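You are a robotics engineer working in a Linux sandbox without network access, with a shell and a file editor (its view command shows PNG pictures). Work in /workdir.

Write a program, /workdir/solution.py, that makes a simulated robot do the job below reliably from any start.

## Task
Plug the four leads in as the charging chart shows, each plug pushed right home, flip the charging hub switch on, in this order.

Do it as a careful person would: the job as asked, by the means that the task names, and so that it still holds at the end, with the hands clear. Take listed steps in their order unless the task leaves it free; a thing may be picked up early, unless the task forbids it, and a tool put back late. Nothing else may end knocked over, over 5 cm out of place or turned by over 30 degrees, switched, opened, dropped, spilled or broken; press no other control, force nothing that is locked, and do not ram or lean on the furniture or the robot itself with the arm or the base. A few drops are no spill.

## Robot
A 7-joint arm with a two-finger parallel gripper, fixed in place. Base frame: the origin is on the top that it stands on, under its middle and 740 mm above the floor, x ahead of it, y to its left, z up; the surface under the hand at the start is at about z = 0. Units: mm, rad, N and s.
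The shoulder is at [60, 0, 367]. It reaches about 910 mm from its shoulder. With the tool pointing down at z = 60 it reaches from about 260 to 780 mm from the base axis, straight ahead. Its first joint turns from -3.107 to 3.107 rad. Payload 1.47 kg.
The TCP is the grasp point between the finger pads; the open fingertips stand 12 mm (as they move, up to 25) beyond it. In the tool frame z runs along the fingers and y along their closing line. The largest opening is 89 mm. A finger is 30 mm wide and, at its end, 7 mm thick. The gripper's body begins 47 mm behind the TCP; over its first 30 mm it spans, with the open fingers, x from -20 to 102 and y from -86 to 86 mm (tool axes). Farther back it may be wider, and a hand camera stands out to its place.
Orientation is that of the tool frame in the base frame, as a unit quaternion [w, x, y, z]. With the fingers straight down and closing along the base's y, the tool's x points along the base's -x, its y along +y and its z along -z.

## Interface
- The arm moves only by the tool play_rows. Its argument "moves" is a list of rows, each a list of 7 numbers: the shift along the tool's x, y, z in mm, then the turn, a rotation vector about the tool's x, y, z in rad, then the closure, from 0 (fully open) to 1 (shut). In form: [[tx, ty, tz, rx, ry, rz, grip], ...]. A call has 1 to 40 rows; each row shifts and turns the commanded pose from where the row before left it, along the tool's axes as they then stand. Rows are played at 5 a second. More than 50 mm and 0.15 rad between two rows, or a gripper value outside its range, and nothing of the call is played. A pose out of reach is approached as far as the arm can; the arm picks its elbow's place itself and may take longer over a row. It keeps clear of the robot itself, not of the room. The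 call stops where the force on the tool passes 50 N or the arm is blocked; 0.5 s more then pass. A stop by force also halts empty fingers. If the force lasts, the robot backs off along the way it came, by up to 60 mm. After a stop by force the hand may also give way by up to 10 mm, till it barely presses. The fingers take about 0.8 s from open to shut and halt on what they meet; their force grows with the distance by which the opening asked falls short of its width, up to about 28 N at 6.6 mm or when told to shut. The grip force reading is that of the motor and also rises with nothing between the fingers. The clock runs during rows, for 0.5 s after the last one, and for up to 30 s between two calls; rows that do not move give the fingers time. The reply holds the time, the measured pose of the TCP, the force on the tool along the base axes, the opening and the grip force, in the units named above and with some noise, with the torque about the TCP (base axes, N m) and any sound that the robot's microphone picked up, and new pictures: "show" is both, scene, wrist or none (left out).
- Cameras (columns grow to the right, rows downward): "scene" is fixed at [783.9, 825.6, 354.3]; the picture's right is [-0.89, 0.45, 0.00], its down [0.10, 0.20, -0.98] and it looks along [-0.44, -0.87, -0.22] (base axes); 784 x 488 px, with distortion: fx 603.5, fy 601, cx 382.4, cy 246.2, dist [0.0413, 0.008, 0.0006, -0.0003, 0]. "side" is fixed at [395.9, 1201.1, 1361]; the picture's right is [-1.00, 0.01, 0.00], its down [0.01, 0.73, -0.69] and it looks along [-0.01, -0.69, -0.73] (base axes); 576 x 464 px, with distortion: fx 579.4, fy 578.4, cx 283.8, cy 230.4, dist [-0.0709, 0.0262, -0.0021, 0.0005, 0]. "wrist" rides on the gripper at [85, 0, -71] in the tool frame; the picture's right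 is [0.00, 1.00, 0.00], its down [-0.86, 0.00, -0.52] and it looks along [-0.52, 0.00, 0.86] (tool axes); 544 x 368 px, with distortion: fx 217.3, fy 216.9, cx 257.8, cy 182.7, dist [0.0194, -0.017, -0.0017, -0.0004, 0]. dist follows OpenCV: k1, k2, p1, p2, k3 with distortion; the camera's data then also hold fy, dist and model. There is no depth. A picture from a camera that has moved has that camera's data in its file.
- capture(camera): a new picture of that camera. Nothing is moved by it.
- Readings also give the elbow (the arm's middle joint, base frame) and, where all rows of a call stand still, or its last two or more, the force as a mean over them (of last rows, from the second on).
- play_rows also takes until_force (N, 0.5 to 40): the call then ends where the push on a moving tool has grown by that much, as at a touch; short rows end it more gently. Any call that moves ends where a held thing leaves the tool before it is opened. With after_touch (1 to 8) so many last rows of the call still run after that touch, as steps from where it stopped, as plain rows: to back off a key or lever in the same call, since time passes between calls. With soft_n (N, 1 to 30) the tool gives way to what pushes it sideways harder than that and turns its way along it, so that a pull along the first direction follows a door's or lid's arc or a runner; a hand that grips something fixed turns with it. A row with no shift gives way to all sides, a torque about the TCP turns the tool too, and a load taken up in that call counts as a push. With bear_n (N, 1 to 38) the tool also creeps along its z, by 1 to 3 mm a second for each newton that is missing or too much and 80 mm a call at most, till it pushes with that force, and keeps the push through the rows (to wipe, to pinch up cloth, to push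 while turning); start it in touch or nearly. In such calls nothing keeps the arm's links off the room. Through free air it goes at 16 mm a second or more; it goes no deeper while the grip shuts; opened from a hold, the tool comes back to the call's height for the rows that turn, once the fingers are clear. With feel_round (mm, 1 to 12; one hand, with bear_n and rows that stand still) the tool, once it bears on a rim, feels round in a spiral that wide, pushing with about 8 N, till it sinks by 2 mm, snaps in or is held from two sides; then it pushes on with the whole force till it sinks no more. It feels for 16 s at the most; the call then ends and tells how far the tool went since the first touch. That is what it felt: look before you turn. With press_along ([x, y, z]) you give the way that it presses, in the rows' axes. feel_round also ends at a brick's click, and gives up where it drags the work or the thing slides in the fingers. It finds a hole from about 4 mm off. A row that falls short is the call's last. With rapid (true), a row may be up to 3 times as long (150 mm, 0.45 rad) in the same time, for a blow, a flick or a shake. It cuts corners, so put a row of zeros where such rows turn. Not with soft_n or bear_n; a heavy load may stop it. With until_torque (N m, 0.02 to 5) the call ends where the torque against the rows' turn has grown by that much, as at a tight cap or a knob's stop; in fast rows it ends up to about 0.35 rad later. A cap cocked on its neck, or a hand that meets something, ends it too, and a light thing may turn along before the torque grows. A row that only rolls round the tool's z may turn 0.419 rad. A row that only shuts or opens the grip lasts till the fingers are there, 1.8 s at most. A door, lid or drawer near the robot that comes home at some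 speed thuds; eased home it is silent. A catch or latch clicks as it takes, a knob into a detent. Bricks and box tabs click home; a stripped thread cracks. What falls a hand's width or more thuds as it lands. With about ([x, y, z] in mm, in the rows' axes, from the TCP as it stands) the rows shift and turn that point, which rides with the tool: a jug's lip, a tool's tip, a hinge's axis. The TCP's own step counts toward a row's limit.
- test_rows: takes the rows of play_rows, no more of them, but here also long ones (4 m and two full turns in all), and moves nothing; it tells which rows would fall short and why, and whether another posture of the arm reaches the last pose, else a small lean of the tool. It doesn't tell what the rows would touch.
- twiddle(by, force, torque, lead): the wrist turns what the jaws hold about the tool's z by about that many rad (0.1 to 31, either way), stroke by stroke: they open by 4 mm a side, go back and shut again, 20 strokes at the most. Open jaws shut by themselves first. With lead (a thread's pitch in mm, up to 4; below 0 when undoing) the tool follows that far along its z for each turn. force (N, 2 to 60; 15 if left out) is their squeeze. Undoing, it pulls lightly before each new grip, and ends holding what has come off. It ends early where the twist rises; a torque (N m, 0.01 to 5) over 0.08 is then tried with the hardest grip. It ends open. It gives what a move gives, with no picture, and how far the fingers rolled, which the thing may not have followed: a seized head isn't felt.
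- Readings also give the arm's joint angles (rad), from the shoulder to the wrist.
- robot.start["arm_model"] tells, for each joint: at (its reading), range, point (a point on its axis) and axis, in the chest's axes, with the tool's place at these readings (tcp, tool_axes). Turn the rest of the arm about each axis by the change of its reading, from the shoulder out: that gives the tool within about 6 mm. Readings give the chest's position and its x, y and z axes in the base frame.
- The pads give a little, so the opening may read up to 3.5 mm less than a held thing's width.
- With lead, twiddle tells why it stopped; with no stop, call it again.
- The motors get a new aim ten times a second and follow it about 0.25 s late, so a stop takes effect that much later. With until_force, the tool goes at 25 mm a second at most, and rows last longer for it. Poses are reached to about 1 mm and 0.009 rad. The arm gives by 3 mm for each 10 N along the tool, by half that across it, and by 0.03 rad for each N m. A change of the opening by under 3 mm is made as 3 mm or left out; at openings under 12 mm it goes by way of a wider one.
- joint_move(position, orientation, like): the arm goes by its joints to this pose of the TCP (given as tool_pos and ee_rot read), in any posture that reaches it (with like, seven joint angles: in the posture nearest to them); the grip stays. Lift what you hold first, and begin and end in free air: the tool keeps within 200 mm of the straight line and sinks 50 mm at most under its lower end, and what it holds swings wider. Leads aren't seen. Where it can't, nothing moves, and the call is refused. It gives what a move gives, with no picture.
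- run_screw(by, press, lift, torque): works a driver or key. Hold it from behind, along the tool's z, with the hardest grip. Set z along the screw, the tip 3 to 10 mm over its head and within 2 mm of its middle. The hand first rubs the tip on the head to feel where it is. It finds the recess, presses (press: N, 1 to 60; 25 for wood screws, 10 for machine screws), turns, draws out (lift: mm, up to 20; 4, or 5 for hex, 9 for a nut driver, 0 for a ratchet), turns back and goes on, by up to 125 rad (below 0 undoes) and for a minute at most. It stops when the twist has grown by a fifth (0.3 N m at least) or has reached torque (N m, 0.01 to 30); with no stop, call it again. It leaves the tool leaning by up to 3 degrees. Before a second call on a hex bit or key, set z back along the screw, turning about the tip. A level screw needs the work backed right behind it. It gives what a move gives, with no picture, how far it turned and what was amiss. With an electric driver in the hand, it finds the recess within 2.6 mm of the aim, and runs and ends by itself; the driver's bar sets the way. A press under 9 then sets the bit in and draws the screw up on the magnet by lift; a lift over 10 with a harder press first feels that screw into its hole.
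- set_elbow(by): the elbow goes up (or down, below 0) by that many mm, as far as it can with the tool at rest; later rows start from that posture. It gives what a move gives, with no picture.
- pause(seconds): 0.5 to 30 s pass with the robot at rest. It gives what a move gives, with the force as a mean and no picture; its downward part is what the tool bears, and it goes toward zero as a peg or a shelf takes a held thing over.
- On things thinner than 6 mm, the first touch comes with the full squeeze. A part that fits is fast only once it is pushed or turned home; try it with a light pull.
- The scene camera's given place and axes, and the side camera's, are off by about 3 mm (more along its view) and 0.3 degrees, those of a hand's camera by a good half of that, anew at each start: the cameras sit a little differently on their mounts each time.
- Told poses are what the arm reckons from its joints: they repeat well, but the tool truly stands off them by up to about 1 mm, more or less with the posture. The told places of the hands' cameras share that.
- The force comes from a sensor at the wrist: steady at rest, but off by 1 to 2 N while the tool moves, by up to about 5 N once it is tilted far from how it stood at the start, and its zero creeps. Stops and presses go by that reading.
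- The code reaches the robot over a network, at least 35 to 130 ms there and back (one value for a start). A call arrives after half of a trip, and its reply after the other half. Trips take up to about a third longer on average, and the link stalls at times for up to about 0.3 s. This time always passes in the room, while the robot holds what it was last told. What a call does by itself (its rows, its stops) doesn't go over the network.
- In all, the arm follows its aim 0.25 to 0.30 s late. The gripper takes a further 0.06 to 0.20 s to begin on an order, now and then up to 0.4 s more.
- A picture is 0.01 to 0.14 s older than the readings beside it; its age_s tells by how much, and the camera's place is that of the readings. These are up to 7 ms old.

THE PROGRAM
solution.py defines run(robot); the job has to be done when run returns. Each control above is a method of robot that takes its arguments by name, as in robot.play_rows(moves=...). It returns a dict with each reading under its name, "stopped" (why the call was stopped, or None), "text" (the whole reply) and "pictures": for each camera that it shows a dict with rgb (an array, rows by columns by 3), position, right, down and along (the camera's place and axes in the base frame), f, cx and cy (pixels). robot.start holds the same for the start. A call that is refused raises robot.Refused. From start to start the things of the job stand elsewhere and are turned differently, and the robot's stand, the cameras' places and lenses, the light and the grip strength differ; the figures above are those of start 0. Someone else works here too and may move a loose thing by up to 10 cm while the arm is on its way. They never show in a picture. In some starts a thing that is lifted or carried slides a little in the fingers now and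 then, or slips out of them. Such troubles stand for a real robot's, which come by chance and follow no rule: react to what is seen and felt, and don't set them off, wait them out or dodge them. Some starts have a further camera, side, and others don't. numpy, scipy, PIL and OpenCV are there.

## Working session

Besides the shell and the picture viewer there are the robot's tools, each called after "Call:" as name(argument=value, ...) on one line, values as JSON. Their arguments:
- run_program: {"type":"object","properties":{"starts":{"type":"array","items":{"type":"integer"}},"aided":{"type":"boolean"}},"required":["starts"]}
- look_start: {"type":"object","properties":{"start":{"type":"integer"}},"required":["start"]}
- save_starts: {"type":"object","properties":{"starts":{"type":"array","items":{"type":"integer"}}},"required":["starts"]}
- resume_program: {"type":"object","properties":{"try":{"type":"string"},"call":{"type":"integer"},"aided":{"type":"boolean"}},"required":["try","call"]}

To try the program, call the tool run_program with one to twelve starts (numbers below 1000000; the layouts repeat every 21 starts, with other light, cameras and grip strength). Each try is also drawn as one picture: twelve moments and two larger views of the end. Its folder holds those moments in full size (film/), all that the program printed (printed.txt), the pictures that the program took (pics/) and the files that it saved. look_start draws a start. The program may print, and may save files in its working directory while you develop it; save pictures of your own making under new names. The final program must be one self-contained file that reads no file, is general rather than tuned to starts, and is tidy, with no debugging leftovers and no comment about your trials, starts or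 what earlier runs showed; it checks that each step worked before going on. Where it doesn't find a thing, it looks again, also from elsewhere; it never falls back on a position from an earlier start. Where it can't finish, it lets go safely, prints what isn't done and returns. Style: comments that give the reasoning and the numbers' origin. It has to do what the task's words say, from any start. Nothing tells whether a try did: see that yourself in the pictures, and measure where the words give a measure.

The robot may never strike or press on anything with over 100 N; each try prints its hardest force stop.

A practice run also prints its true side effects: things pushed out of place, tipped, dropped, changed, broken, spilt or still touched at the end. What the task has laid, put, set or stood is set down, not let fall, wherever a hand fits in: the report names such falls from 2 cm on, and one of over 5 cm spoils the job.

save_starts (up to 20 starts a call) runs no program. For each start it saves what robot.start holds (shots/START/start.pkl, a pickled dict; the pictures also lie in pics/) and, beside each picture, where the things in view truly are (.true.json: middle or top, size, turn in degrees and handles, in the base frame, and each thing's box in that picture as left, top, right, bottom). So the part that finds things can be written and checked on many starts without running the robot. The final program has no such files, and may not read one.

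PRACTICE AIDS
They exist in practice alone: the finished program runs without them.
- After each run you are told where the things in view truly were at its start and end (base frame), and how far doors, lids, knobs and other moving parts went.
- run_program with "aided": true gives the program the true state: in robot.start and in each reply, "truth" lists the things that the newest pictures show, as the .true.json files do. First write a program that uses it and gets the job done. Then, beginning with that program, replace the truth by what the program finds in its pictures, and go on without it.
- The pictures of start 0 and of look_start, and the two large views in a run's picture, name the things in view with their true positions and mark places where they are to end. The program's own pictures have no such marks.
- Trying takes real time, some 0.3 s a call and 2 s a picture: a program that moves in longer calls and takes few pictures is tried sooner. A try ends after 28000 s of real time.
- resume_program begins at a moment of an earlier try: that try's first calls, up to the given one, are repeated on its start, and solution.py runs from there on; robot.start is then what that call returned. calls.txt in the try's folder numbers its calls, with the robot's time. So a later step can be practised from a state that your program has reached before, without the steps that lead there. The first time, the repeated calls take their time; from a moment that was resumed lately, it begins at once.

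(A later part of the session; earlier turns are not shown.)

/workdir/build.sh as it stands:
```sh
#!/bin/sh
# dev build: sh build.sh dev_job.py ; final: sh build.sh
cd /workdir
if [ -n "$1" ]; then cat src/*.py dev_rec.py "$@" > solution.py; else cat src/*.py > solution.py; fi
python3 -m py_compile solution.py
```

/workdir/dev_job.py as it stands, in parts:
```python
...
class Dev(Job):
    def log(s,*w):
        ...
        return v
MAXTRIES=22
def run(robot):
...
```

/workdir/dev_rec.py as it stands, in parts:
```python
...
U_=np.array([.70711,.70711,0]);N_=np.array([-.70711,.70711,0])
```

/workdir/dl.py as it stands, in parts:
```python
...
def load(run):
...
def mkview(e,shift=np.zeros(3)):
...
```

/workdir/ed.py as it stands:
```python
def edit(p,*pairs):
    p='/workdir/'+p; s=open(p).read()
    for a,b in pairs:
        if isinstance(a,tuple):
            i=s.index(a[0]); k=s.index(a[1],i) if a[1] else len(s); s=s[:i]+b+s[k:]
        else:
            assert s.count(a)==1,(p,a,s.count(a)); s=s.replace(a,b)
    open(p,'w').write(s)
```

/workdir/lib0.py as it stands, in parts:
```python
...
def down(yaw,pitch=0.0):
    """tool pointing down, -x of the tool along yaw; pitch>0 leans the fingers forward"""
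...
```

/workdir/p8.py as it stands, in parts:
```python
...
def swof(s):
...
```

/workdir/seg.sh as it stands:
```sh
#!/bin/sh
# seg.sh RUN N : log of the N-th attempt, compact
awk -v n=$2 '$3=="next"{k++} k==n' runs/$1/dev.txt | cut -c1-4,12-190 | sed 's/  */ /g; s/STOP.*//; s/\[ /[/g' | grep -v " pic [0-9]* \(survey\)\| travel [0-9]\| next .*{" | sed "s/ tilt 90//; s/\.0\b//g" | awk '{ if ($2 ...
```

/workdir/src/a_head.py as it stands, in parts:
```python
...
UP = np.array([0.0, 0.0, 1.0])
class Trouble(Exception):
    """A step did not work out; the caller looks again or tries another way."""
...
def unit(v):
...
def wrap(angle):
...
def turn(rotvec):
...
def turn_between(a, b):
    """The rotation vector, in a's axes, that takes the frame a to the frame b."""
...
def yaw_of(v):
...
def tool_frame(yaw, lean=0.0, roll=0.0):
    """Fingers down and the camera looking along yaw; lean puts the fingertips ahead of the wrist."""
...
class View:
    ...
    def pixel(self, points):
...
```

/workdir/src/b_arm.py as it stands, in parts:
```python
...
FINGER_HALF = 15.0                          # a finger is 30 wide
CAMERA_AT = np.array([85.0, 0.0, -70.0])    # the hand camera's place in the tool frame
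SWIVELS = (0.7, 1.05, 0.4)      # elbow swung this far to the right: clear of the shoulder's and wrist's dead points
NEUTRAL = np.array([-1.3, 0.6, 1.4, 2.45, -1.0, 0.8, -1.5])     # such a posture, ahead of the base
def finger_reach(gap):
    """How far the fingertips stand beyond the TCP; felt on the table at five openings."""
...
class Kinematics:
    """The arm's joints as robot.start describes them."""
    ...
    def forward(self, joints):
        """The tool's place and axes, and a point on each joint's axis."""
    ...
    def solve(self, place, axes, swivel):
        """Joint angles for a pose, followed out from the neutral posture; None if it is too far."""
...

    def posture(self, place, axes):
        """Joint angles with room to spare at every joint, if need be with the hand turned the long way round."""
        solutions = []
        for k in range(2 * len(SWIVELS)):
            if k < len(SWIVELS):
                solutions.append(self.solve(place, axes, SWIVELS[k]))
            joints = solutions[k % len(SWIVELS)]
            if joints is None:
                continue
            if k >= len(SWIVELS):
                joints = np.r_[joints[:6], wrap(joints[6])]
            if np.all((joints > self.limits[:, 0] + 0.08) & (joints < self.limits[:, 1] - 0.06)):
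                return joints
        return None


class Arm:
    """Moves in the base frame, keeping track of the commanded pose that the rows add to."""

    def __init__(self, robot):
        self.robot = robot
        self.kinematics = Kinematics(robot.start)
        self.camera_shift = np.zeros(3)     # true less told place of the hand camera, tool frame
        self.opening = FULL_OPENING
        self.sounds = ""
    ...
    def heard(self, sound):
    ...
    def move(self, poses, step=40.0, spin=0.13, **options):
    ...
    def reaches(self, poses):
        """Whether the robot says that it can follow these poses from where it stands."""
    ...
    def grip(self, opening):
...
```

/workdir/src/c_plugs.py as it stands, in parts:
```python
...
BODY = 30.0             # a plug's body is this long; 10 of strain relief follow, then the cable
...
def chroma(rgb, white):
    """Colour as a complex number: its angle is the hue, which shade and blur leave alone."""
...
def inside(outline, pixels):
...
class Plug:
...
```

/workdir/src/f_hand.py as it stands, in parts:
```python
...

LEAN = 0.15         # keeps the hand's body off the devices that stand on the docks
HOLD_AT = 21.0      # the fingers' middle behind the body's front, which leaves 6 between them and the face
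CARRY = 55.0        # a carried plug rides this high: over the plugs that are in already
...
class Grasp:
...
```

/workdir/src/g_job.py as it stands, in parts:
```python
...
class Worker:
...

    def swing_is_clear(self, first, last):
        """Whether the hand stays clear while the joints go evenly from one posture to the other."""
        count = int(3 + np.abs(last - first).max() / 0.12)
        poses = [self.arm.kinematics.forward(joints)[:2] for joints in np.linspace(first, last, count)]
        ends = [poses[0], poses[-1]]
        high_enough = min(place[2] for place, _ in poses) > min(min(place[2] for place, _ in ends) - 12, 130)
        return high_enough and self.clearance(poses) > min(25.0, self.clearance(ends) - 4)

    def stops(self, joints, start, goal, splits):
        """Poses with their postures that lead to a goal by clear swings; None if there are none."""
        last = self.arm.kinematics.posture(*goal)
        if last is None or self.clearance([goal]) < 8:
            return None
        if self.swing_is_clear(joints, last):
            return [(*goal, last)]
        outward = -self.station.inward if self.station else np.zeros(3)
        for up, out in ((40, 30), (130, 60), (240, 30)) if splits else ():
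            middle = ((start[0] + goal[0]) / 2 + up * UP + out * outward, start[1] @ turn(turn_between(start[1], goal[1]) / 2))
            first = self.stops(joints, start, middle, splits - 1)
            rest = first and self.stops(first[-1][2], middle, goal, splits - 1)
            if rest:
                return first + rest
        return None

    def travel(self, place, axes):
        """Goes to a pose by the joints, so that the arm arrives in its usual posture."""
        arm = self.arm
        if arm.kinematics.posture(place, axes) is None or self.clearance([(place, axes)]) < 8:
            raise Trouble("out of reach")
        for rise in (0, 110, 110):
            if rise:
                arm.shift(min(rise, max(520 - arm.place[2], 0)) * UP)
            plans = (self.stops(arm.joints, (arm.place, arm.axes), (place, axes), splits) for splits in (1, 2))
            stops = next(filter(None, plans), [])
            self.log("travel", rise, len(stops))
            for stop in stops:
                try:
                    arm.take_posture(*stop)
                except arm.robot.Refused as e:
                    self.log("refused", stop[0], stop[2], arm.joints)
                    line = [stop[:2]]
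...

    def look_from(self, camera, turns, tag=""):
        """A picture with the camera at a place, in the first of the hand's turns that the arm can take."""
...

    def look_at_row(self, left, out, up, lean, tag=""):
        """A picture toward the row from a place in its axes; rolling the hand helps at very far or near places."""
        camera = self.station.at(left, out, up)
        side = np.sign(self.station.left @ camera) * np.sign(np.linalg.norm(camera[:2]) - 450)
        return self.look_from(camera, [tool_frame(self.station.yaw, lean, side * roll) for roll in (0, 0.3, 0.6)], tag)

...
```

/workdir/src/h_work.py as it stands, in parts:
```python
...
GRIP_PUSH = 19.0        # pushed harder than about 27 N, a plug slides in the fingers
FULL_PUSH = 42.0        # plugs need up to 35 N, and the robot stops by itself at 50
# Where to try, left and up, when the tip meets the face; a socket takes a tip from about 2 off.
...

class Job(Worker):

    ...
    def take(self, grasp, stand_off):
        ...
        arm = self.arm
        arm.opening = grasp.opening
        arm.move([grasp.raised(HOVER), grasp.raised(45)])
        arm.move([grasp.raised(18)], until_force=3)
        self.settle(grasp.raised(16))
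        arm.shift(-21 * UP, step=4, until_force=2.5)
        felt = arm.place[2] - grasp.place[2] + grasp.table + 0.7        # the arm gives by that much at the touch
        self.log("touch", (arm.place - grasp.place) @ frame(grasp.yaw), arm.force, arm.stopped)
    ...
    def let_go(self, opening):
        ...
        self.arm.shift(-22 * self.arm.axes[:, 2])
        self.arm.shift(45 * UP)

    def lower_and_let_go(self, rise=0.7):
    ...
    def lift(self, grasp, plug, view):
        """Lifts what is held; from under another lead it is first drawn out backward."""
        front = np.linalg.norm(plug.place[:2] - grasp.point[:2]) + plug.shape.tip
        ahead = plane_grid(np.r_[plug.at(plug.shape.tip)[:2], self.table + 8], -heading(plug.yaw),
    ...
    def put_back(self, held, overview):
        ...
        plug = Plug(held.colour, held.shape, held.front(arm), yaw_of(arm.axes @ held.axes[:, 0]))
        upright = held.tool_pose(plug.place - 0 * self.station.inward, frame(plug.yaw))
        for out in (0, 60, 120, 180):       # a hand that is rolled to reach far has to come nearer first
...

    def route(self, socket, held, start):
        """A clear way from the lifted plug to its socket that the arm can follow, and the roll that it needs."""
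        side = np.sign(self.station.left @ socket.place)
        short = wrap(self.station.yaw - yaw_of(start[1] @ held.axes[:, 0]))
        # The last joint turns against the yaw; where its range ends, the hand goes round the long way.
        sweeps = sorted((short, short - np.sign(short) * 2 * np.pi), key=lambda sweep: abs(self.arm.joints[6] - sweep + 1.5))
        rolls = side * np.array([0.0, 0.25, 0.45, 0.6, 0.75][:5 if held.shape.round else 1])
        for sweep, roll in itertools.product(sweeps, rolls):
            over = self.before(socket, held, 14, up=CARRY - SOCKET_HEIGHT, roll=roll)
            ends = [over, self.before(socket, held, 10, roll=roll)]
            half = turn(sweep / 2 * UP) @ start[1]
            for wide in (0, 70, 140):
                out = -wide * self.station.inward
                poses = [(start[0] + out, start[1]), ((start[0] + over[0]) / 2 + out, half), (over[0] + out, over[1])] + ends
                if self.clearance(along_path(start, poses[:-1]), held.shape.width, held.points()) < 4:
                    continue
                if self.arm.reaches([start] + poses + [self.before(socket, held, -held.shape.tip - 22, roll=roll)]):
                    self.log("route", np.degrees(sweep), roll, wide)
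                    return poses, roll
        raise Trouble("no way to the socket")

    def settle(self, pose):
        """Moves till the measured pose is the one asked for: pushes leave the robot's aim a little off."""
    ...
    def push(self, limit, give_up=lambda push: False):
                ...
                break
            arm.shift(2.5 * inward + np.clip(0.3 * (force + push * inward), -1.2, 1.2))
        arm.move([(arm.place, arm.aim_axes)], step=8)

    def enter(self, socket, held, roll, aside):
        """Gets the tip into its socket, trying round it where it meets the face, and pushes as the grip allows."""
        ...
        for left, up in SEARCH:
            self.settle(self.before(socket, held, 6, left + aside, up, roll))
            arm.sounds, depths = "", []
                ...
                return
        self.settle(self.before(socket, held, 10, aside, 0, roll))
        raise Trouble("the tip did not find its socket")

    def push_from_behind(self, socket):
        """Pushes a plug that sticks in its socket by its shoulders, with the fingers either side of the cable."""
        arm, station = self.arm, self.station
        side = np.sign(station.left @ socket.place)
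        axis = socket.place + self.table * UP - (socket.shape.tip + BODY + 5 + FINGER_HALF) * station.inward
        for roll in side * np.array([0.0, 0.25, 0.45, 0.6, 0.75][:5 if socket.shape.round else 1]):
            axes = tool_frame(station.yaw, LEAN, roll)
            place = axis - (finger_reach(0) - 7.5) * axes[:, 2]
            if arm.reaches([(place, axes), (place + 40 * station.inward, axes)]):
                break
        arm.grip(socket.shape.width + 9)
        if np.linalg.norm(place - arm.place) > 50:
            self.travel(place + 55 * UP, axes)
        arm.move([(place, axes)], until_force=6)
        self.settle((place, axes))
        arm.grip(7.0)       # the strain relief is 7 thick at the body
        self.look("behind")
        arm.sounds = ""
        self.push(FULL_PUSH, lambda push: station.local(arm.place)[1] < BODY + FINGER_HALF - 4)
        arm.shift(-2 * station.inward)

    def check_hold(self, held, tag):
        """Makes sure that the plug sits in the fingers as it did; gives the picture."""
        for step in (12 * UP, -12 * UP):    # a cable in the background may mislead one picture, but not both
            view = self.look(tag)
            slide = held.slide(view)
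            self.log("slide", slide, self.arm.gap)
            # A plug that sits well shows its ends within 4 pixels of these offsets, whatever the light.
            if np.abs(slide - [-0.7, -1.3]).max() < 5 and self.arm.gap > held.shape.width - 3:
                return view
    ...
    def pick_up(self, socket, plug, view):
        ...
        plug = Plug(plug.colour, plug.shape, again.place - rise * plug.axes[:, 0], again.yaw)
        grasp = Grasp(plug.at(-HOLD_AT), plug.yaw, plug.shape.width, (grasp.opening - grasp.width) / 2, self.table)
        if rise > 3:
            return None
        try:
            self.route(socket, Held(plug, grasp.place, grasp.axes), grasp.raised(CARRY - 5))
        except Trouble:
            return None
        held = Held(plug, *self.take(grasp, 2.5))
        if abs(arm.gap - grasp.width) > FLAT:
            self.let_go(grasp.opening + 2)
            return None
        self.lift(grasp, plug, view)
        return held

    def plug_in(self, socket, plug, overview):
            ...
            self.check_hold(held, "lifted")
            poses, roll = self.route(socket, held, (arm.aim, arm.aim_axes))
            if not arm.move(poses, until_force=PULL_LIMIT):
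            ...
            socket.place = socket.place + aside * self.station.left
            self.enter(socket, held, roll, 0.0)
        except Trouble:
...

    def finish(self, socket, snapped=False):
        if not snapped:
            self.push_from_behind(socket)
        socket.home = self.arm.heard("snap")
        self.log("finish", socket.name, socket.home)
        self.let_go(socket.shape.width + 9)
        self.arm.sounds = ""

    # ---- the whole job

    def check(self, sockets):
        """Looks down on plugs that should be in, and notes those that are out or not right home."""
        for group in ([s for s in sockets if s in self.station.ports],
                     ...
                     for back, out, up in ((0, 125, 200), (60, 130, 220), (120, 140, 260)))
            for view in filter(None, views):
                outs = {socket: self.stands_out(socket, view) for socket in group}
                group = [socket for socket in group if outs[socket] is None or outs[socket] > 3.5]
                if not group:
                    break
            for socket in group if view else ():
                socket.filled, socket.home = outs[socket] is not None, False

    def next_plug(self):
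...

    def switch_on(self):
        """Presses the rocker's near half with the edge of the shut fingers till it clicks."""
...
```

View /workdir/v/a.png

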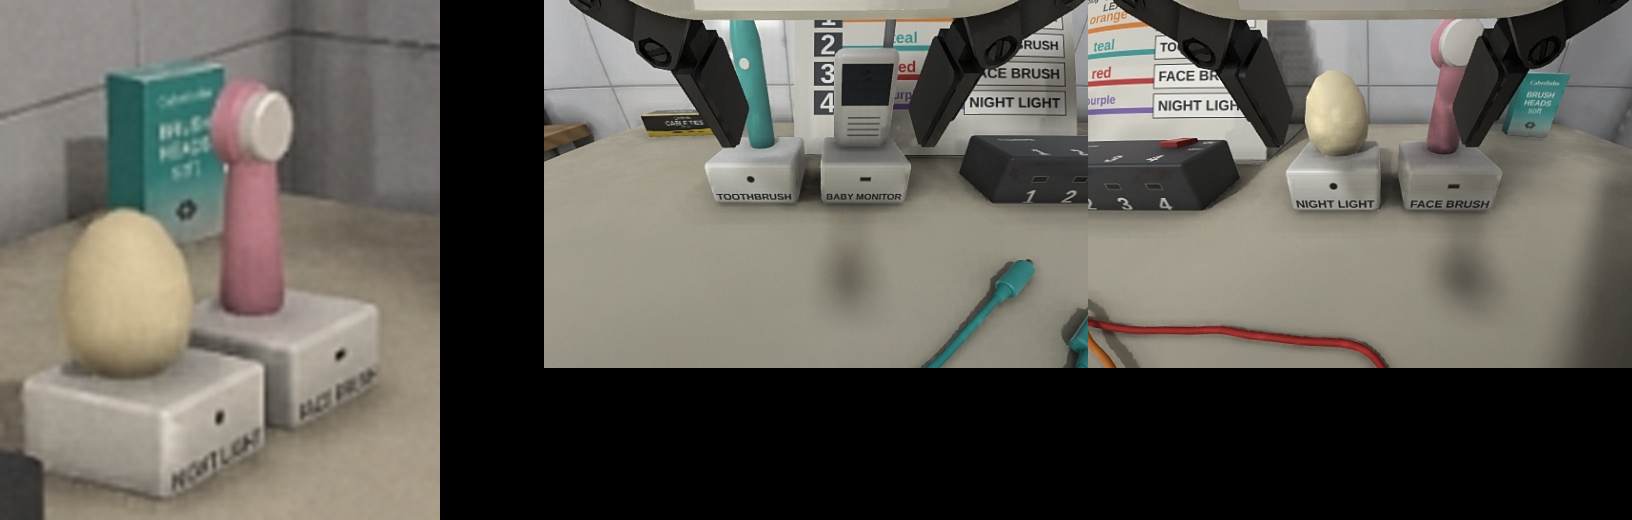

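```bash
cd /workdir; for n in 6 7 9; do sh seg.sh 012_start19 $n | cut -c1-700; echo; done; sh seg.sh 012_start1 10 | cut -c1-900; echo; sh seg.sh 012_start7 11 | cut -c1-900; echo; sh seg.sh 012_start7 9 | cut -c1-1500; grep " next " runs/012_start19/dev.txt | cut -c12-170 | head -4
```

```text
#31 | top <red wide [-135. 161.] yaw 75 mis 0.02 | err [-1.2 0.1 -0.1] z [0, 10]> | litter [0.01 0.01] | refused [283.3 77.9 87.5] [-1.67 0.69 1.38 2.96 -1.51 0.53 2.99] [-0.97 1.02 1.46 2.64 -1.29 1.34 -2.9] | TROUBLE out of reach 

#33 | top <red wide [-135. 162.] yaw 75 mis 0.01 | err [-1. 0.2 -0.1] z [0, 10]> | litter [0 0] | refused [283.3 78 87.5] [-1.67 0.69 1.38 2.96 -1.51 0.53 2.99] [-0.98 1.02 1.46 2.65 -1.3 1.33 -2.91] | TROUBLE out of reach 

#37 | top <red wide [-136. 162.] yaw 75 mis 0.02 | err [-1.2 0.5 -0.1] z [0, 10]> | litter [0 0] | lay out 3.141593 17 21 | touch [-0.09 -0.1 -0.72] [0.2 0.3 0.6] | gap 16.8 | lay down [17.3 -41.6 0] -0.48 0 #38 

#48 | top <purple round [135. 154.] yaw -126 mis 0.08 | err [0.3 0.2 -0.1] z [0, 12]> | litter [121.8 121.8] | lay out 118.73682 11 21 | touch [0 0.1 10.1] [-0.2 -0.1 0.3] | TROUBLE a finger landed on something 

#54 | top <teal round [130. 137.] yaw -178 mis 0.02 | err [-0. 0.7 -1.5] tilt 86 z [-1, 14]> | litter [0 0] #55 | hover <teal round [129. 138.] yaw -178 mis 0.01 | err [0.9 0.3 -1.5] tilt 86 z [-1, 14]> | route 132.86 0.25 0 | touch [0.25 -0.28 -0.5] [-0.4 -0.3 0.7] | gap 10.8 #56 | true [0.52 -0.04 1.25] 4 | slide [1 4] 10.8 #57 | true [0.03 0.22 1.65] 4 | slide [1 6] 10.8 #58 | lay down [19.1 46.2 0] -0.32 0 #59 | TROUBLE the plug has slipped 

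#41 | top <red wide [-102. 166.] yaw 15 mis 0.01 | err [-0.5 0.1 0. ] z [0, 10]> | litter [0.04 0.04] #42 | hover <red wide [-103. 166.] yaw 15 mis 0.01 | err [-1.1 -0.5 0. ] z [0, 10]> | route -60.15 0 0 | touch [0.11 -0.34 -1.1] [0 -0.1 0.6] | gap 16.8 #43 | true [0.52 0.87 -0.67] 0 | slide [-2 -1] 16.8 | route -60.28 0 0 #44 | true [0.29 0.68 0.06] 0 | slide [-2 -4] 17.2 | seen [0.25 -0 -1.5] | try 0 0 33.28 33.1[1.2,-0.78,-0.6] 33.1[0.28,2.4,0.6] 32.9[-2,7.1,2.7] 32.8[-2,9.1,3.2] 30.9[-0.8,9.9,1.3] 30.7[-1.7,12.6,0.6] 28.4[-0.6,13.1,0.1] 27.9[-1.3,16,1.3] 27.8[-1.2,19.4,2.5] #45 53[0.28,-0.71,0.1] 52.9[-0.56,3.11,0.4] 52.6[-0.6,5,0.7] 52.3[-1.1,7.9,0.2] 52.1[-0.5,11.4,-0.1] 51.8[-1.1,13.9,-0.6] 51.3[-1.9,16.8,-0.3] 51.2[-0.1,19,-1] 51[-1.8,23.1,0.4] 50.8[-2,24.5,-0.5] 50.4[-1,28,0.4] 50.2[-2,31.1,0.6] 50[-1.6,34.6,1] 49.8[-2.3,37.1,0.5] 49.7[-0.3,39.1,0.3] 49.6[-0.9,42.1,1.2] | finish port3 False #46 | check port3 4.39 -0.06 0.05 #47 | check port3 3.87 -0.47 0.04 #48 | check port3 4.35 -0.85 0.07 #49 51.4[0.21,0.78,0.3] 51.3[-0.35,3.32,-0.4] 51.1[-1.1,6.4,1.1] 50.9[-0.8,9.7,0.4] 50.8[-1.8,12.7,0.9] 50.6[-1,16.1,0.3] 50.5[-1.8,19,1.1] 50.1[-1.1,22.1,1.2] 49.9[-1.7,24.9,0.8] 49.7[-0.3,27.5,1] 49.6[-0.7,30.1,0.2] 49.6[-2,33.3,3] 49.5[-1.1,36.4,1.9] 47.7[-2.7,37.1,2.4]heard:snap | finish port3 True 
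 next tooth {'port1': 29, 'baby': 7, 'port2': 18, 'tooth': -4, 'port3': 25, 'face': 4, 'port4': 43, 'night': 23}
 next face {'port1': 30, 'baby': 7, 'port2': 127, 'tooth': 61, 'port3': 25, 'face': 4, 'port4': 44, 'night': 24}
 next baby {'port1': 29, 'baby': 7, 'port2': 131, 'tooth': 66, 'port3': 28, 'face': 8, 'port4': 43, 'night': 22}
 next port1 {'port1': -53, 'port2': 147, 'tooth': 137, 'port3': 27, 'face': 8, 'port4': 44, 'night': 23}
```

```bash
cd /workdir; cp -r src src_012; python3 - <<'E'
from ed import edit
edit('src/b_arm.py',
("SWIVELS = (0.7, 1.05, 0.4) ","SWIVELS = (0.7, 1.05, 0.4, 1.4) "),
(("    def posture(self, place, axes):","class Arm:"),'''    def posture(self, place, axes):
        """Joint angles with room to spare at every joint, if need be with the hand turned the long way round."""
        spare = np.array([0.07] * 6 + [0.15])
        solutions = []
        for k in range(2 * len(SWIVELS)):
            if k < len(SWIVELS):
                solutions.append(self.solve(place, axes, SWIVELS[k]))
            joints = solutions[k % len(SWIVELS)]
            if joints is None:
                continue
            if k >= len(SWIVELS):
                joints = np.r_[joints[:6], wrap(joints[6])]
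            if np.all((joints > self.limits[:, 0] + spare) & (joints < self.limits[:, 1] - spare)):
                return joints
        return None

    def nudged(self, joints, place):
        """The posture nearest to the given one that has the TCP at about this place."""
        low, high = self.limits[:, 0] + 0.1, self.limits[:, 1] - 0.1
        return least_squares(lambda trial: np.r_[self.forward(trial)[0] - place, 80 * (trial - joints)],
                             np.clip(joints, low, high), bounds=(low, high), max_nfev=12).x


'''))
edit('src/g_job.py',
(("    def swing_is_clear","    def look_from("),'''    def swing_is_clear(self, first, last):
        """Whether the hand stays clear while the joints go evenly from one posture to the other."""
        count = int(3 + np.abs(last - first).max() / 0.12)
        poses = [self.arm.kinematics.forward(joints)[:2] for joints in np.linspace(first, last, count)]
        places = np.array([place for place, _ in poses])
        lower = places[[0, -1], 2].min()
        # The robot refuses a swing that sinks by 50 or strays by 200.
        return (places[:, 2].min() > max(min(lower - 12, 130), lower - 45)
                and np.linalg.norm(places - np.linspace(places[0], places[-1], count), axis=1).max() < 180
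                and self.clearance(poses) > min(25.0, self.clearance([poses[0], poses[-1]]) - 4))

    def stops(self, first, last, splits):
        """Postures that lead from the first to the last by clear swings; None if there are none."""
        if self.swing_is_clear(first, last):
            return [last]
        kinematics = self.arm.kinematics
        halfway = (kinematics.forward(first)[0] + kinematics.forward(last)[0]) / 2
        outward = -self.station.inward if self.station else np.zeros(3)
        clear_of_foot = max(0.0, 380 - np.linalg.norm(halfway[:2])) * unit(halfway * [1, 1, 0])
        for up, out in ((40, 30), (130, 60), (240, 30)) if splits else ():
            middle = kinematics.nudged((first + last) / 2, halfway + up * UP + out * outward + clear_of_foot)
            if self.clearance([kinematics.forward(middle)[:2]]) > 15:
                before = self.stops(first, middle, splits - 1)
                after = before and self.stops(middle, last, splits - 1)
                if after:
                    return before + after
        return None

    def off_foot(self, place):
        """The way along the row that leads away from the robot's foot."""
        return self.station.left * np.sign(self.station.left @ place)

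    def rise(self, height):
        """Lifts the hand; near the robot's foot it also moves off, or the elbow would have to fold too far."""
        near = max(0.0, 340 - np.linalg.norm(self.arm.aim[:2]))
        self.arm.shift(height * UP + (1.2 * near * self.off_foot(self.arm.aim) if self.station else 0))

    def travel(self, place, axes):
        """Goes to a pose by the joints, so that the arm arrives in its usual posture."""
        arm = self.arm
        goal = arm.kinematics.posture(place, axes)
        if goal is None or self.clearance([(place, axes)]) < 8:
            raise Trouble("out of reach")
        for rise in (0, 80, 110):
            if rise:
                self.rise(np.clip(450 - arm.place[2], 0, rise))
            stops = next(filter(None, (self.stops(arm.joints, goal, splits) for splits in (1, 2, 3))), [])
            self.log("travel", rise, len(stops))
            for joints in stops:
                pose = (place, axes) if joints is goal else arm.kinematics.forward(joints)[:2]
                try:
                    arm.take_posture(*pose, joints)
                except arm.robot.Refused as e:
                    self.log("refused", pose[0], joints, arm.joints, str(e)[:150])
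                    if self.clearance(along_path((arm.aim, arm.aim_axes), [pose])) > 8 and arm.reaches([pose]):
                        arm.move([pose])
                    elif joints is goal and rise:
                        raise Trouble("out of reach") from None
                if arm.stopped or np.linalg.norm(arm.place - pose[0]) > 10:
                    self.log("travel fell short", arm.stopped)
                    break
            if np.linalg.norm(arm.place - place) < 10 and np.linalg.norm(turn_between(arm.axes, axes)) < 0.05:
                return
        raise Trouble("no clear way for the arm")

    def rolls(self, place, angles):
        """Rolls about the plugs' way that ease the reach: the wrist comes nearer at far places and goes off at near ones."""
        return np.sign(self.station.left @ place) * np.sign(np.linalg.norm(place[:2]) - 450) * np.array(angles)

'''),
('''        side = np.sign(self.station.left @ camera) * np.sign(np.linalg.norm(camera[:2]) - 450)
        return self.look_from(camera, [tool_frame(self.station.yaw, lean, side * roll) for roll in (0, 0.3, 0.6)], tag)''',
'''        turns = [tool_frame(self.station.yaw, lean, roll) for roll in self.rolls(camera, (0, 0.3, 0.6))]
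        return self.look_from(camera, turns, tag)'''),
('''"""A picture toward the row from a place in its axes; rolling the hand helps at very far or near places."""''','''"""A picture toward the row from a place in its axes."""'''))
edit('src/f_hand.py',
("LEAN = 0.15         # keeps the hand's body off the devices that stand on the docks",
 "LEAN = 0.15         # keeps the hand's body off the devices that stand on the docks\nLEAST_LEAN = 0.11   # still does so by 3, and leaves the camera more room beside the robot's foot"))
edit('src/h_work.py',
(("FULL_PUSH = 42.0","class Job"),'''FULL_PUSH = 44.0        # plugs need 35 N and some for friction; the robot stops by itself at 50
ROLLS = (0.0, 0.25, 0.45, 0.6, 0.75)    # of the hand about a plug's axis, where it cannot reach upright
# Where to try, left and up, when the tip meets the face: a honeycomb, as a socket takes a tip from 1.3 off.
SEARCH = ((0, 0), (0, 2), (0, -2), (-1.8, 1), (1.8, 1), (-1.8, -1), (1.8, -1),
          (0, 4), (-1.8, 3), (1.8, 3), (0, -4), (-1.8, -3), (1.8, -3))


'''),
("        self.arm.shift(45 * UP)\n","        self.rise(45)\n"),
("plug.place - 0 * self.station.inward","plug.place"),
(("    def route(","    def settle("),'''    def route(self, socket, held, start):
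        """A clear way that the arm can follow from the lifted plug to its socket, the roll and the tip's last distance."""
        short = wrap(self.station.yaw - yaw_of(start[1] @ held.axes[:, 0]))
        # The last joint turns against the yaw; where its range ends, the hand goes round the long way.
        sweeps = sorted((short, short - np.sign(short) * 2 * np.pi), key=lambda sweep: abs(self.arm.joints[6] - sweep + 1.5))
        cramped = np.linalg.norm(socket.place[:2]) < 330        # there the camera comes close to the robot's foot
        rolls = self.rolls(socket.place, ROLLS if held.shape.round else ROLLS[:1])
        detours = [-wide * self.station.inward for wide in (0, 70, 140)] + [90 * self.off_foot(socket.place)] * cramped
        for sweep, roll, out in itertools.product(sweeps, rolls, (10, 6, 3) if cramped else (10,)):
            over = self.before(socket, held, out if cramped else out + 4, up=CARRY - SOCKET_HEIGHT, roll=roll)
            ends = [over, self.before(socket, held, out, roll=roll)]
            half = turn(sweep / 2 * UP) @ start[1]
            for by in detours:
                poses = [(start[0] + by, start[1]), ((start[0] + over[0]) / 2 + by, half), (over[0] + by, over[1])] + ends
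                if self.clearance(along_path(start, poses[:-1]), held.shape.width, held.points()) < 4:
                    continue
                if self.arm.reaches([start] + poses + [self.before(socket, held, -held.shape.tip - 22, roll=roll)]):
                    self.log("route", np.degrees(sweep), roll, out, self.station.axes @ by)
                    return poses, roll, out
        raise Trouble("no way to the socket")

'''),
("np.clip(0.3 * (force + push * inward), -1.2, 1.2)","np.clip(0.2 * (force + push * inward), -1.0, 1.0)"),
("def enter(self, socket, held, roll, aside):","def enter(self, socket, held, roll, out):"),
("self.before(socket, held, 6, left + aside, up, roll)","self.before(socket, held, min(out, 6), left, up, roll)"),
("self.before(socket, held, 10, aside, 0, roll)","self.before(socket, held, out, roll=roll)"),
(("    def push_from_behind","    def check_hold"),'''    def push_from_behind(self, socket):
        """Pushes a plug that sticks in its socket by its shoulders, with the fingers either side of the cable."""
        arm, station = self.arm, self.station
        behind = socket.place + self.table * UP - (socket.shape.tip + BODY + 5 + FINGER_HALF) * station.inward
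        arm.grip(socket.shape.width + 9)
        for roll, lean in itertools.product(self.rolls(socket.place, ROLLS), (0.06, LEAN, -0.08)):
            axes = tool_frame(station.yaw, lean, roll)
            place = behind - (finger_reach(0) - 7.5) * axes[:, 2]
            if np.linalg.norm(place - arm.place) > 55:
                try:
                    self.travel(place + 55 * UP, axes)
                except Trouble:
                    continue
            if arm.reaches([(place - 3 * station.inward, axes), (place + 40 * station.inward, axes)]):
                break
        else:
            raise Trouble("no room behind the plug")
        self.log("behind", roll, lean)
        arm.move([(place, axes)], until_force=6)
        self.settle((place, axes))
        arm.grip(7.0)       # the strain relief is 7 thick at the body
        if arm.gap > 9.5:
            raise Trouble("the fingers did not get behind the plug")
        self.look("behind")
        arm.sounds = ""
        self.push(FULL_PUSH, lambda push: station.local(arm.place)[1] < BODY + FINGER_HALF - 6)
        arm.shift(-2 * station.inward)

'''),
('''        arm.opening = grasp.opening
        self.travel(*grasp.raised(HOVER))
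        again''','''        arm.opening = grasp.opening
        try:
            self.travel(*grasp.raised(HOVER))
        except Trouble:
            return None
        again'''),
(("        grasp = Grasp(plug.at(-HOLD_AT), plug.yaw, plug.shape.width, (grasp.opening","        held = Held(plug, *self.take"),'''        if rise > 3:
            return None
        for lean in (LEAN, LEAST_LEAN):
            grasp = Grasp(plug.at(-HOLD_AT), plug.yaw, plug.shape.width, (grasp.opening - grasp.width) / 2, self.table, lean)
            try:
                self.route(socket, Held(plug, grasp.place, grasp.axes), grasp.raised(CARRY - 5))
                break
            except Trouble:
                pass
        else:
            return None
'''),
("poses, roll = self.route(socket, held, (arm.aim, arm.aim_axes))","poses, roll, out = self.route(socket, held, (arm.aim, arm.aim_axes))"),
("self.enter(socket, held, roll, 0.0)","self.enter(socket, held, roll, out)"),
(("    def finish(","    # ---- the whole job"),'''    def finish(self, socket, snapped=False):
        """Pushes a plug that sticks in its socket right home, unless it has snapped in already, and leaves it."""
        try:
            if not snapped:
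                self.push_from_behind(socket)
            socket.home = self.arm.heard("snap")
            self.log("finish", socket.name, socket.home)
        finally:
            self.let_go(socket.shape.width + 9)
            self.arm.sounds = ""

'''),
('''            for view in filter(None, views):
                outs = {socket: self.stands_out(socket, view) for socket in group}
                group = [socket for socket in group if outs[socket] is None or outs[socket] > 3.5]
                if not group:
                    break
            for socket in group if view else ():
                socket.filled, socket.home = outs[socket] is not None, False
''','''            outs = {}
            for view in filter(None, views):
                outs.update({socket: self.stands_out(socket, view) for socket in group})
                group = [socket for socket in group if outs[socket] is None or outs[socket] > 3.5]
                if not group:
                    break
            for socket, out in outs.items():
                if socket in group:
                    socket.filled, socket.home = out is not None, False
'''),
(("    def switch_on(",None),'''    def rocker_shown(self, tag):
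        """How many pixels of the red rocker the camera sees."""
        view = self.look(tag)
        tint = chroma(cv2.GaussianBlur(view.rgb, (0, 0), 0.7), self.white)
        red = (np.abs(np.angle(tint)) < 0.25) & (np.abs(tint) > 0.45)
        corners = np.array(list(itertools.product((-14, 14), (-18, 18), (-8, 4)))) + SWITCH_AT
        shown = inside(view.pixel(corners @ self.station.axes + self.station.origin), np.argwhere(red)[:, ::-1]) > 0
        self.log("rocker", shown.sum())
        return shown.sum()

    def switch_on(self):
        """Presses the rocker's raised near end down with the edge of the shut fingers; True once it stays down."""
        arm = self.arm
        arm.grip(0.0)
        axes = tool_frame(self.station.yaw, 0.4)
        place = self.station.at(*SWITCH_AT + [0, 9, 1 + self.table]) - axes @ [FINGER_HALF, 0, finger_reach(0)]
        clear = place + 60 * UP - 40 * self.station.inward, axes
        self.travel(*clear)
        off = self.rocker_shown("switch0")
        for out in (0, 2, -1.5, 3.5):       # pressing this end again can never switch it off
            arm.move([(place + 15 * UP, axes)])
            self.settle((place + 5 * UP - out * self.station.inward, axes))
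            arm.sounds, rest = "", arm.force[2]
            arm.shift(-10 * UP, step=0.5, until_force=1.5)
            touch = arm.place[2]
            for _ in range(24):
                push, sunk = arm.force[2] - rest, touch - arm.place[2]
                self.log("switch", self.station.axes @ (arm.place - place), arm.force, arm.sounds)
                # Its end sinks by 3 and clicks on the way; it may need 35 N, and is at its stop when the push grows again.
                if push > 40 or (push > 8 and sunk > 1.5 and arm.heard("click")):
                    break
                arm.shift(-1.2 * UP)
            arm.move([(place + 15 * UP, axes), clear])
            if self.rocker_shown("switch1") > 1.08 * off:   # tipped toward the camera, it shows a fifth more
                return True
        return False
'''))
E
sed -i 's/^MAXTRIES=22/MAXTRIES=30/' dev_job.py; sh build.sh dev_job.py
python3 - <<'E'
import sys; sys.path.insert(0,'/workdir')
import os; os.chdir('/workdir')
from q3 import *
for r in ('012_start1','012_start7','012_start19'):
    L=load('runs/'+r); T=station(int(r.split('start')[1])); o=[]
    for e in L:
        if e['tag'].startswith('switch'):
            j=Job.__new__(Job); j.station=T; j.white=table_colour(mkview(L[0])); j.look=lambda tag,e=e: mkview(e,e['extra']['shift']); o.append(j.rocker_shown(''))
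    print(r,o)
E
cat > q2.py <<'E'
# offline: kinematic mock, travel plans for all layouts
from p8 import *
import time
class R:
    class Refused(Exception): pass
class MA(Arm):
    def __init__(s,d):
        s.robot=R; s.kinematics=Kinematics(d); s.gap=89; s.stopped=None; s.set(np.array(d['joint angles'])); s.n=0
    def set(s,j): s.joints=j; s.place,s.axes,_=s.kinematics.forward(j); s.aim,s.aim_axes=s.place,s.axes
    def take_posture(s,p,a,j): s.set(j); s.n+=1
    def shift(s,by):
        K=s.kinematics; g=s.place+by; j0=s.joints
        s.set(least_squares(lambda j:np.r_[K.forward(j)[0]-g,200*turn_between(s.axes,K.forward(j)[1]),3*(j-j0)],j0).x); s.n+=10
    def look(s): return 1
for s in range(21):
    d=pickle.load(open(f'shots/{s}/start.pkl','rb')); T=Station(swof(s)+60*U_+46*N_,-np.pi/4)
    w=Worker.__new__(Worker); w.arm=MA(d); w.station=T; w.colours=[]; o=[]; t=time.time()
    for v in ((0,165,115,.5),(20,15,330,.55),(260,180,130,.5),(-260,170,130,.5),(0,120,390,-.3),(280,125,200,0),(-280,125,200,0),(0,125,200,0)):
        w.arm.n=0; r=w.look_at_row(*v); o.append(f"{w.arm.n if r else '-'}({w.arm.joints[3]:.1f})")
    for j in ([2.46,.65,-2.79,1.98,-2.99,-1.64,.42],[1.02,0.57,-0.50,2.15,-2.58,-0.50,-0.42]):
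        w.arm.set(np.array(j)); w.arm.n=0; r=w.look_at_row(0,120,390,-.3); o.append(f"|{w.arm.n if r else '-'}")
    print(s,*o,round(time.time()-t,1))
E
python3 q2.py
```

```text
012_start1 [np.int64(422), np.int64(430)]
012_start7 [np.int64(419), np.int64(548)]
012_start19 [np.int64(423), np.int64(557)]
0 1(2.4) 2(2.0) 2(1.4) 3(3.1) 3(2.0) 2(1.0) 6(2.8) 3(2.3) |6 |2 2.2
1 2(2.3) 2(1.9) 2(1.3) 3(2.9) 3(1.9) 2(0.7) 6(2.7) 2(2.1) |4 |2 1.8
2 1(2.2) 2(1.9) 2(1.1) 3(3.0) 3(1.9) 2(1.0) 4(2.8) 2(2.1) |4 |2 1.3
3 1(2.4) 2(2.0) 2(1.4) 3(3.1) 3(2.0) 2(1.0) 6(2.8) 3(2.3) |6 |2 2.2
4 1(2.1) 2(1.8) 2(0.5) 2(3.0) 2(1.8) 3(0.5) 7(2.8) 2(2.0) |4 |2 1.5
5 1(2.2) 2(1.9) 2(0.6) 2(3.0) 1(2.0) 2(0.9) 4(3.1) 2(2.2) |4 |2 1.1
6 1(2.2) 2(1.8) 2(1.0) 2(2.8) 3(1.7) 2(0.7) 4(2.6) 2(2.0) |4 |2 1.2
7 1(2.3) 2(1.9) 2(1.3) 3(2.9) 3(1.9) 2(0.7) 6(2.7) 2(2.1) |4 |2 1.7
8 1(2.2) 2(1.8) 2(1.0) 2(2.8) 3(1.7) 2(0.7) 4(2.6) 2(2.0) |4 |2 1.2
9 1(2.3) 2(2.0) 2(1.1) 2(3.1) 2(2.0) 3(0.5) 7(2.9) 3(2.2) |4 |2 1.8
10 2(2.2) 2(1.9) 2(1.1) 3(3.0) 3(1.9) 2(1.0) 4(2.8) 2(2.1) |4 |2 1.4
11 1(2.5) 2(2.1) 2(1.4) 2(2.9) 1(2.1) 2(1.2) -(0.4) 3(2.4) |6 |2 17.5
12 1(2.1) 2(1.9) 2(0.6) 2(3.0) 2(1.9) 2(0.8) 4(2.9) 2(2.1) |4 |2 1.3
13 1(2.3) 2(1.9) 2(1.3) 3(2.9) 3(1.9) 2(0.7) 6(2.7) 2(2.1) |4 |2 1.9
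14 4(2.5) 2(2.1) 2(1.6) 2(2.9) 3(2.0) 2(1.2) 5(2.7) 2(2.3) |6 |2 2.3
15 2(2.4) 2(2.0) 2(1.4) 3(3.1) 3(2.0) 2(1.0) 6(2.8) 3(2.3) |6 |2 2.4
16 2(2.4) 2(2.0) 2(1.4) 3(3.1) 3(2.0) 2(1.0) 6(2.8) 3(2.3) |6 |2 2.4
17 2(2.4) 2(2.0) 2(1.4) 3(3.1) 3(2.0) 2(1.0) 6(2.8) 3(2.3) |6 |2 2.4
18 2(2.4) 2(2.0) 2(1.4) 3(3.1) 3(2.0) 2(1.0) 6(2.8) 3(2.3) |6 |2 2.3
19 2(2.5) 2(2.1) 2(1.4) 2(2.9) 1(2.1) 2(1.2) -(0.4) 3(2.4) |6 |2 18.1
20 2(2.3) 2(2.1) 2(1.2) 2(3.0) 1(2.1) 2(0.8) 7(3.1) 3(2.3) |6 |2 2.3
```

```bash
cd /workdir; sed -i 's/> 1.08 \* off:   # tipped toward the camera, it shows a fifth more/> 1.15 * off:   # tipped toward the camera, it shows 30 % more/' src/h_work.py; cat > q6.py <<'E'
exec(open('q2.py').read().split('for s in range(21)')[0])
np.set_printoptions(precision=2)
for s in (11,0):
    d=pickle.load(open(f'shots/{s}/start.pkl','rb')); T=Station(swof(s)+60*U_+46*N_,-np.pi/4)
    w=Worker.__new__(Worker); w.arm=MA(d); w.station=T; w.colours=[]; K=w.arm.kinematics
    P=lambda l,o,u,le:(T.at(l,o,u)-tool_frame(T.yaw,le)@CAMERA_AT,tool_frame(T.yaw,le))
    a=K.posture(*P(280,125,200,0)); b=K.posture(*P(-280,125,200,0)); print(a,b,w.clearance([P(280,125,200,0)]),w.clearance([P(-280,125,200,0)]))
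    for j in np.linspace(a,b,7): p=K.forward(j)[:2]; print('  ',T.local(p[0]).round(),w.clearance([p]).round())
    print(w.stops(a,b,3) and [T.local(K.forward(j)[0]).round() for j in w.stops(a,b,3)])
E
python3 q6.py
```

```text
[ 0.    1.12  0.8   1.15 -0.78  1.16 -1.56] [-2.63  0.73  1.86  2.99 -1.13  0.79 -2.06] 10.999999999999936 11.000000000000028
   [280.  40. 130.] 11.0
   [182. -55. 137.] -39.0
   [  76. -109.  157.] -47.0
   [ -32. -124.  175.] -48.0
   [-133. -102.  180.] -26.0
   [-218.  -46.  164.] -36.0
   [-280.   40.  130.] 11.0
None
[ 0.01  1.18  0.77  1.   -0.76  1.21 -1.67] [-2.41  0.7   1.68  2.82 -1.13  0.79 -2.08] 10.999999999999936 11.000000000000028
   [280.  40. 130.] 11.0
   [184. -53. 135.] -40.0
   [  78. -106.  151.] -50.0
   [ -29. -122.  167.] -45.0
   [-130. -101.  172.] -31.0
   [-216.  -46.  159.] -39.0
   [-280.   40.  130.] 11.0
[array([215.,  90., 196.]), array([145.,  82., 185.]), array([  4.,  66., 166.]), array([-134.,   79.,  179.]), array([-187.,   61.,  186.]), array([-280.,   40.,  130.])]
```

```bash
cd /workdir; python3 - <<'E'
from ed import edit
edit('src/g_job.py',("max(0.0, 380 - np.linalg.norm(halfway[:2]))","max(0.0, 300 - np.linalg.norm(halfway[:2]))"),("((40, 30), (130, 60), (240, 30))","((40, 30), (130, 70), (200, 130), (260, 30))"))
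E
python3 q2.py; sh build.sh dev_job.py
```

```text
0 1(2.4) 2(2.0) 2(1.4) 2(3.1) 3(2.0) 2(1.0) 4(2.8) 2(2.3) |14 |2 3.1
1 2(2.3) 2(1.9) 2(1.3) 2(2.9) 3(1.9) 2(0.7) 4(2.7) 2(2.1) |14 |2 3.1
2 1(2.2) 2(1.9) 2(1.1) 2(3.0) 2(1.9) 2(1.0) 4(2.8) 2(2.1) |14 |2 3.0
3 1(2.4) 2(2.0) 2(1.4) 2(3.1) 3(2.0) 2(1.0) 4(2.8) 2(2.3) |14 |2 3.0
4 1(2.1) 2(1.8) 2(0.5) 2(3.0) 2(1.8) 2(0.5) 4(2.8) 2(2.0) |5 |2 2.5
5 1(2.2) 2(1.9) 2(0.6) 2(3.0) 1(2.0) 2(0.9) 4(3.1) 2(2.2) |14 |2 2.9
6 1(2.2) 2(1.8) 2(1.0) 2(2.8) 3(1.7) 2(0.7) 4(2.6) 2(2.0) |14 |2 2.9
7 1(2.3) 2(1.9) 2(1.3) 2(2.9) 3(1.9) 2(0.7) 4(2.7) 2(2.1) |14 |2 2.8
8 1(2.2) 2(1.8) 2(1.0) 2(2.8) 3(1.7) 2(0.7) 4(2.6) 2(2.0) |14 |2 2.9
9 1(2.3) 2(2.0) 2(1.1) 2(3.1) 2(2.0) 2(0.5) 4(2.9) 2(2.2) |14 |2 2.6
10 2(2.2) 2(1.9) 2(1.1) 2(3.0) 2(1.9) 2(1.0) 4(2.8) 2(2.1) |14 |2 2.7
11 1(2.5) 2(2.1) 2(1.4) 2(2.9) 1(2.1) 2(1.2) 4(3.0) 3(2.4) |16 |2 3.5
12 1(2.1) 2(1.9) 2(0.6) 2(3.0) 2(1.9) 2(0.8) 4(2.9) 2(2.1) |14 |2 2.9
13 1(2.3) 2(1.9) 2(1.3) 2(2.9) 3(1.9) 2(0.7) 4(2.7) 2(2.1) |14 |2 2.8
14 2(2.5) 2(2.1) 2(1.6) 2(2.9) 3(2.0) 2(1.2) 4(2.7) 2(2.3) |14 |2 3.0
15 2(2.4) 2(2.0) 2(1.4) 2(3.1) 3(2.0) 2(1.0) 4(2.8) 2(2.3) |14 |2 3.0
16 2(2.4) 2(2.0) 2(1.4) 2(3.1) 3(2.0) 2(1.0) 4(2.8) 2(2.3) |14 |2 3.3
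17 2(2.4) 2(2.0) 2(1.4) 2(3.1) 3(2.0) 2(1.0) 4(2.8) 2(2.3) |14 |2 3.4
18 2(2.4) 2(2.0) 2(1.4) 2(3.1) 3(2.0) 2(1.0) 4(2.8) 2(2.3) |14 |2 3.5
19 2(2.5) 2(2.1) 2(1.4) 2(2.9) 1(2.1) 2(1.2) 4(3.0) 3(2.4) |16 |2 4.0
20 2(2.3) 2(2.1) 2(1.2) 2(3.0) 1(2.1) 2(0.8) 4(3.1) 2(2.3) |16 |2 3.8
```

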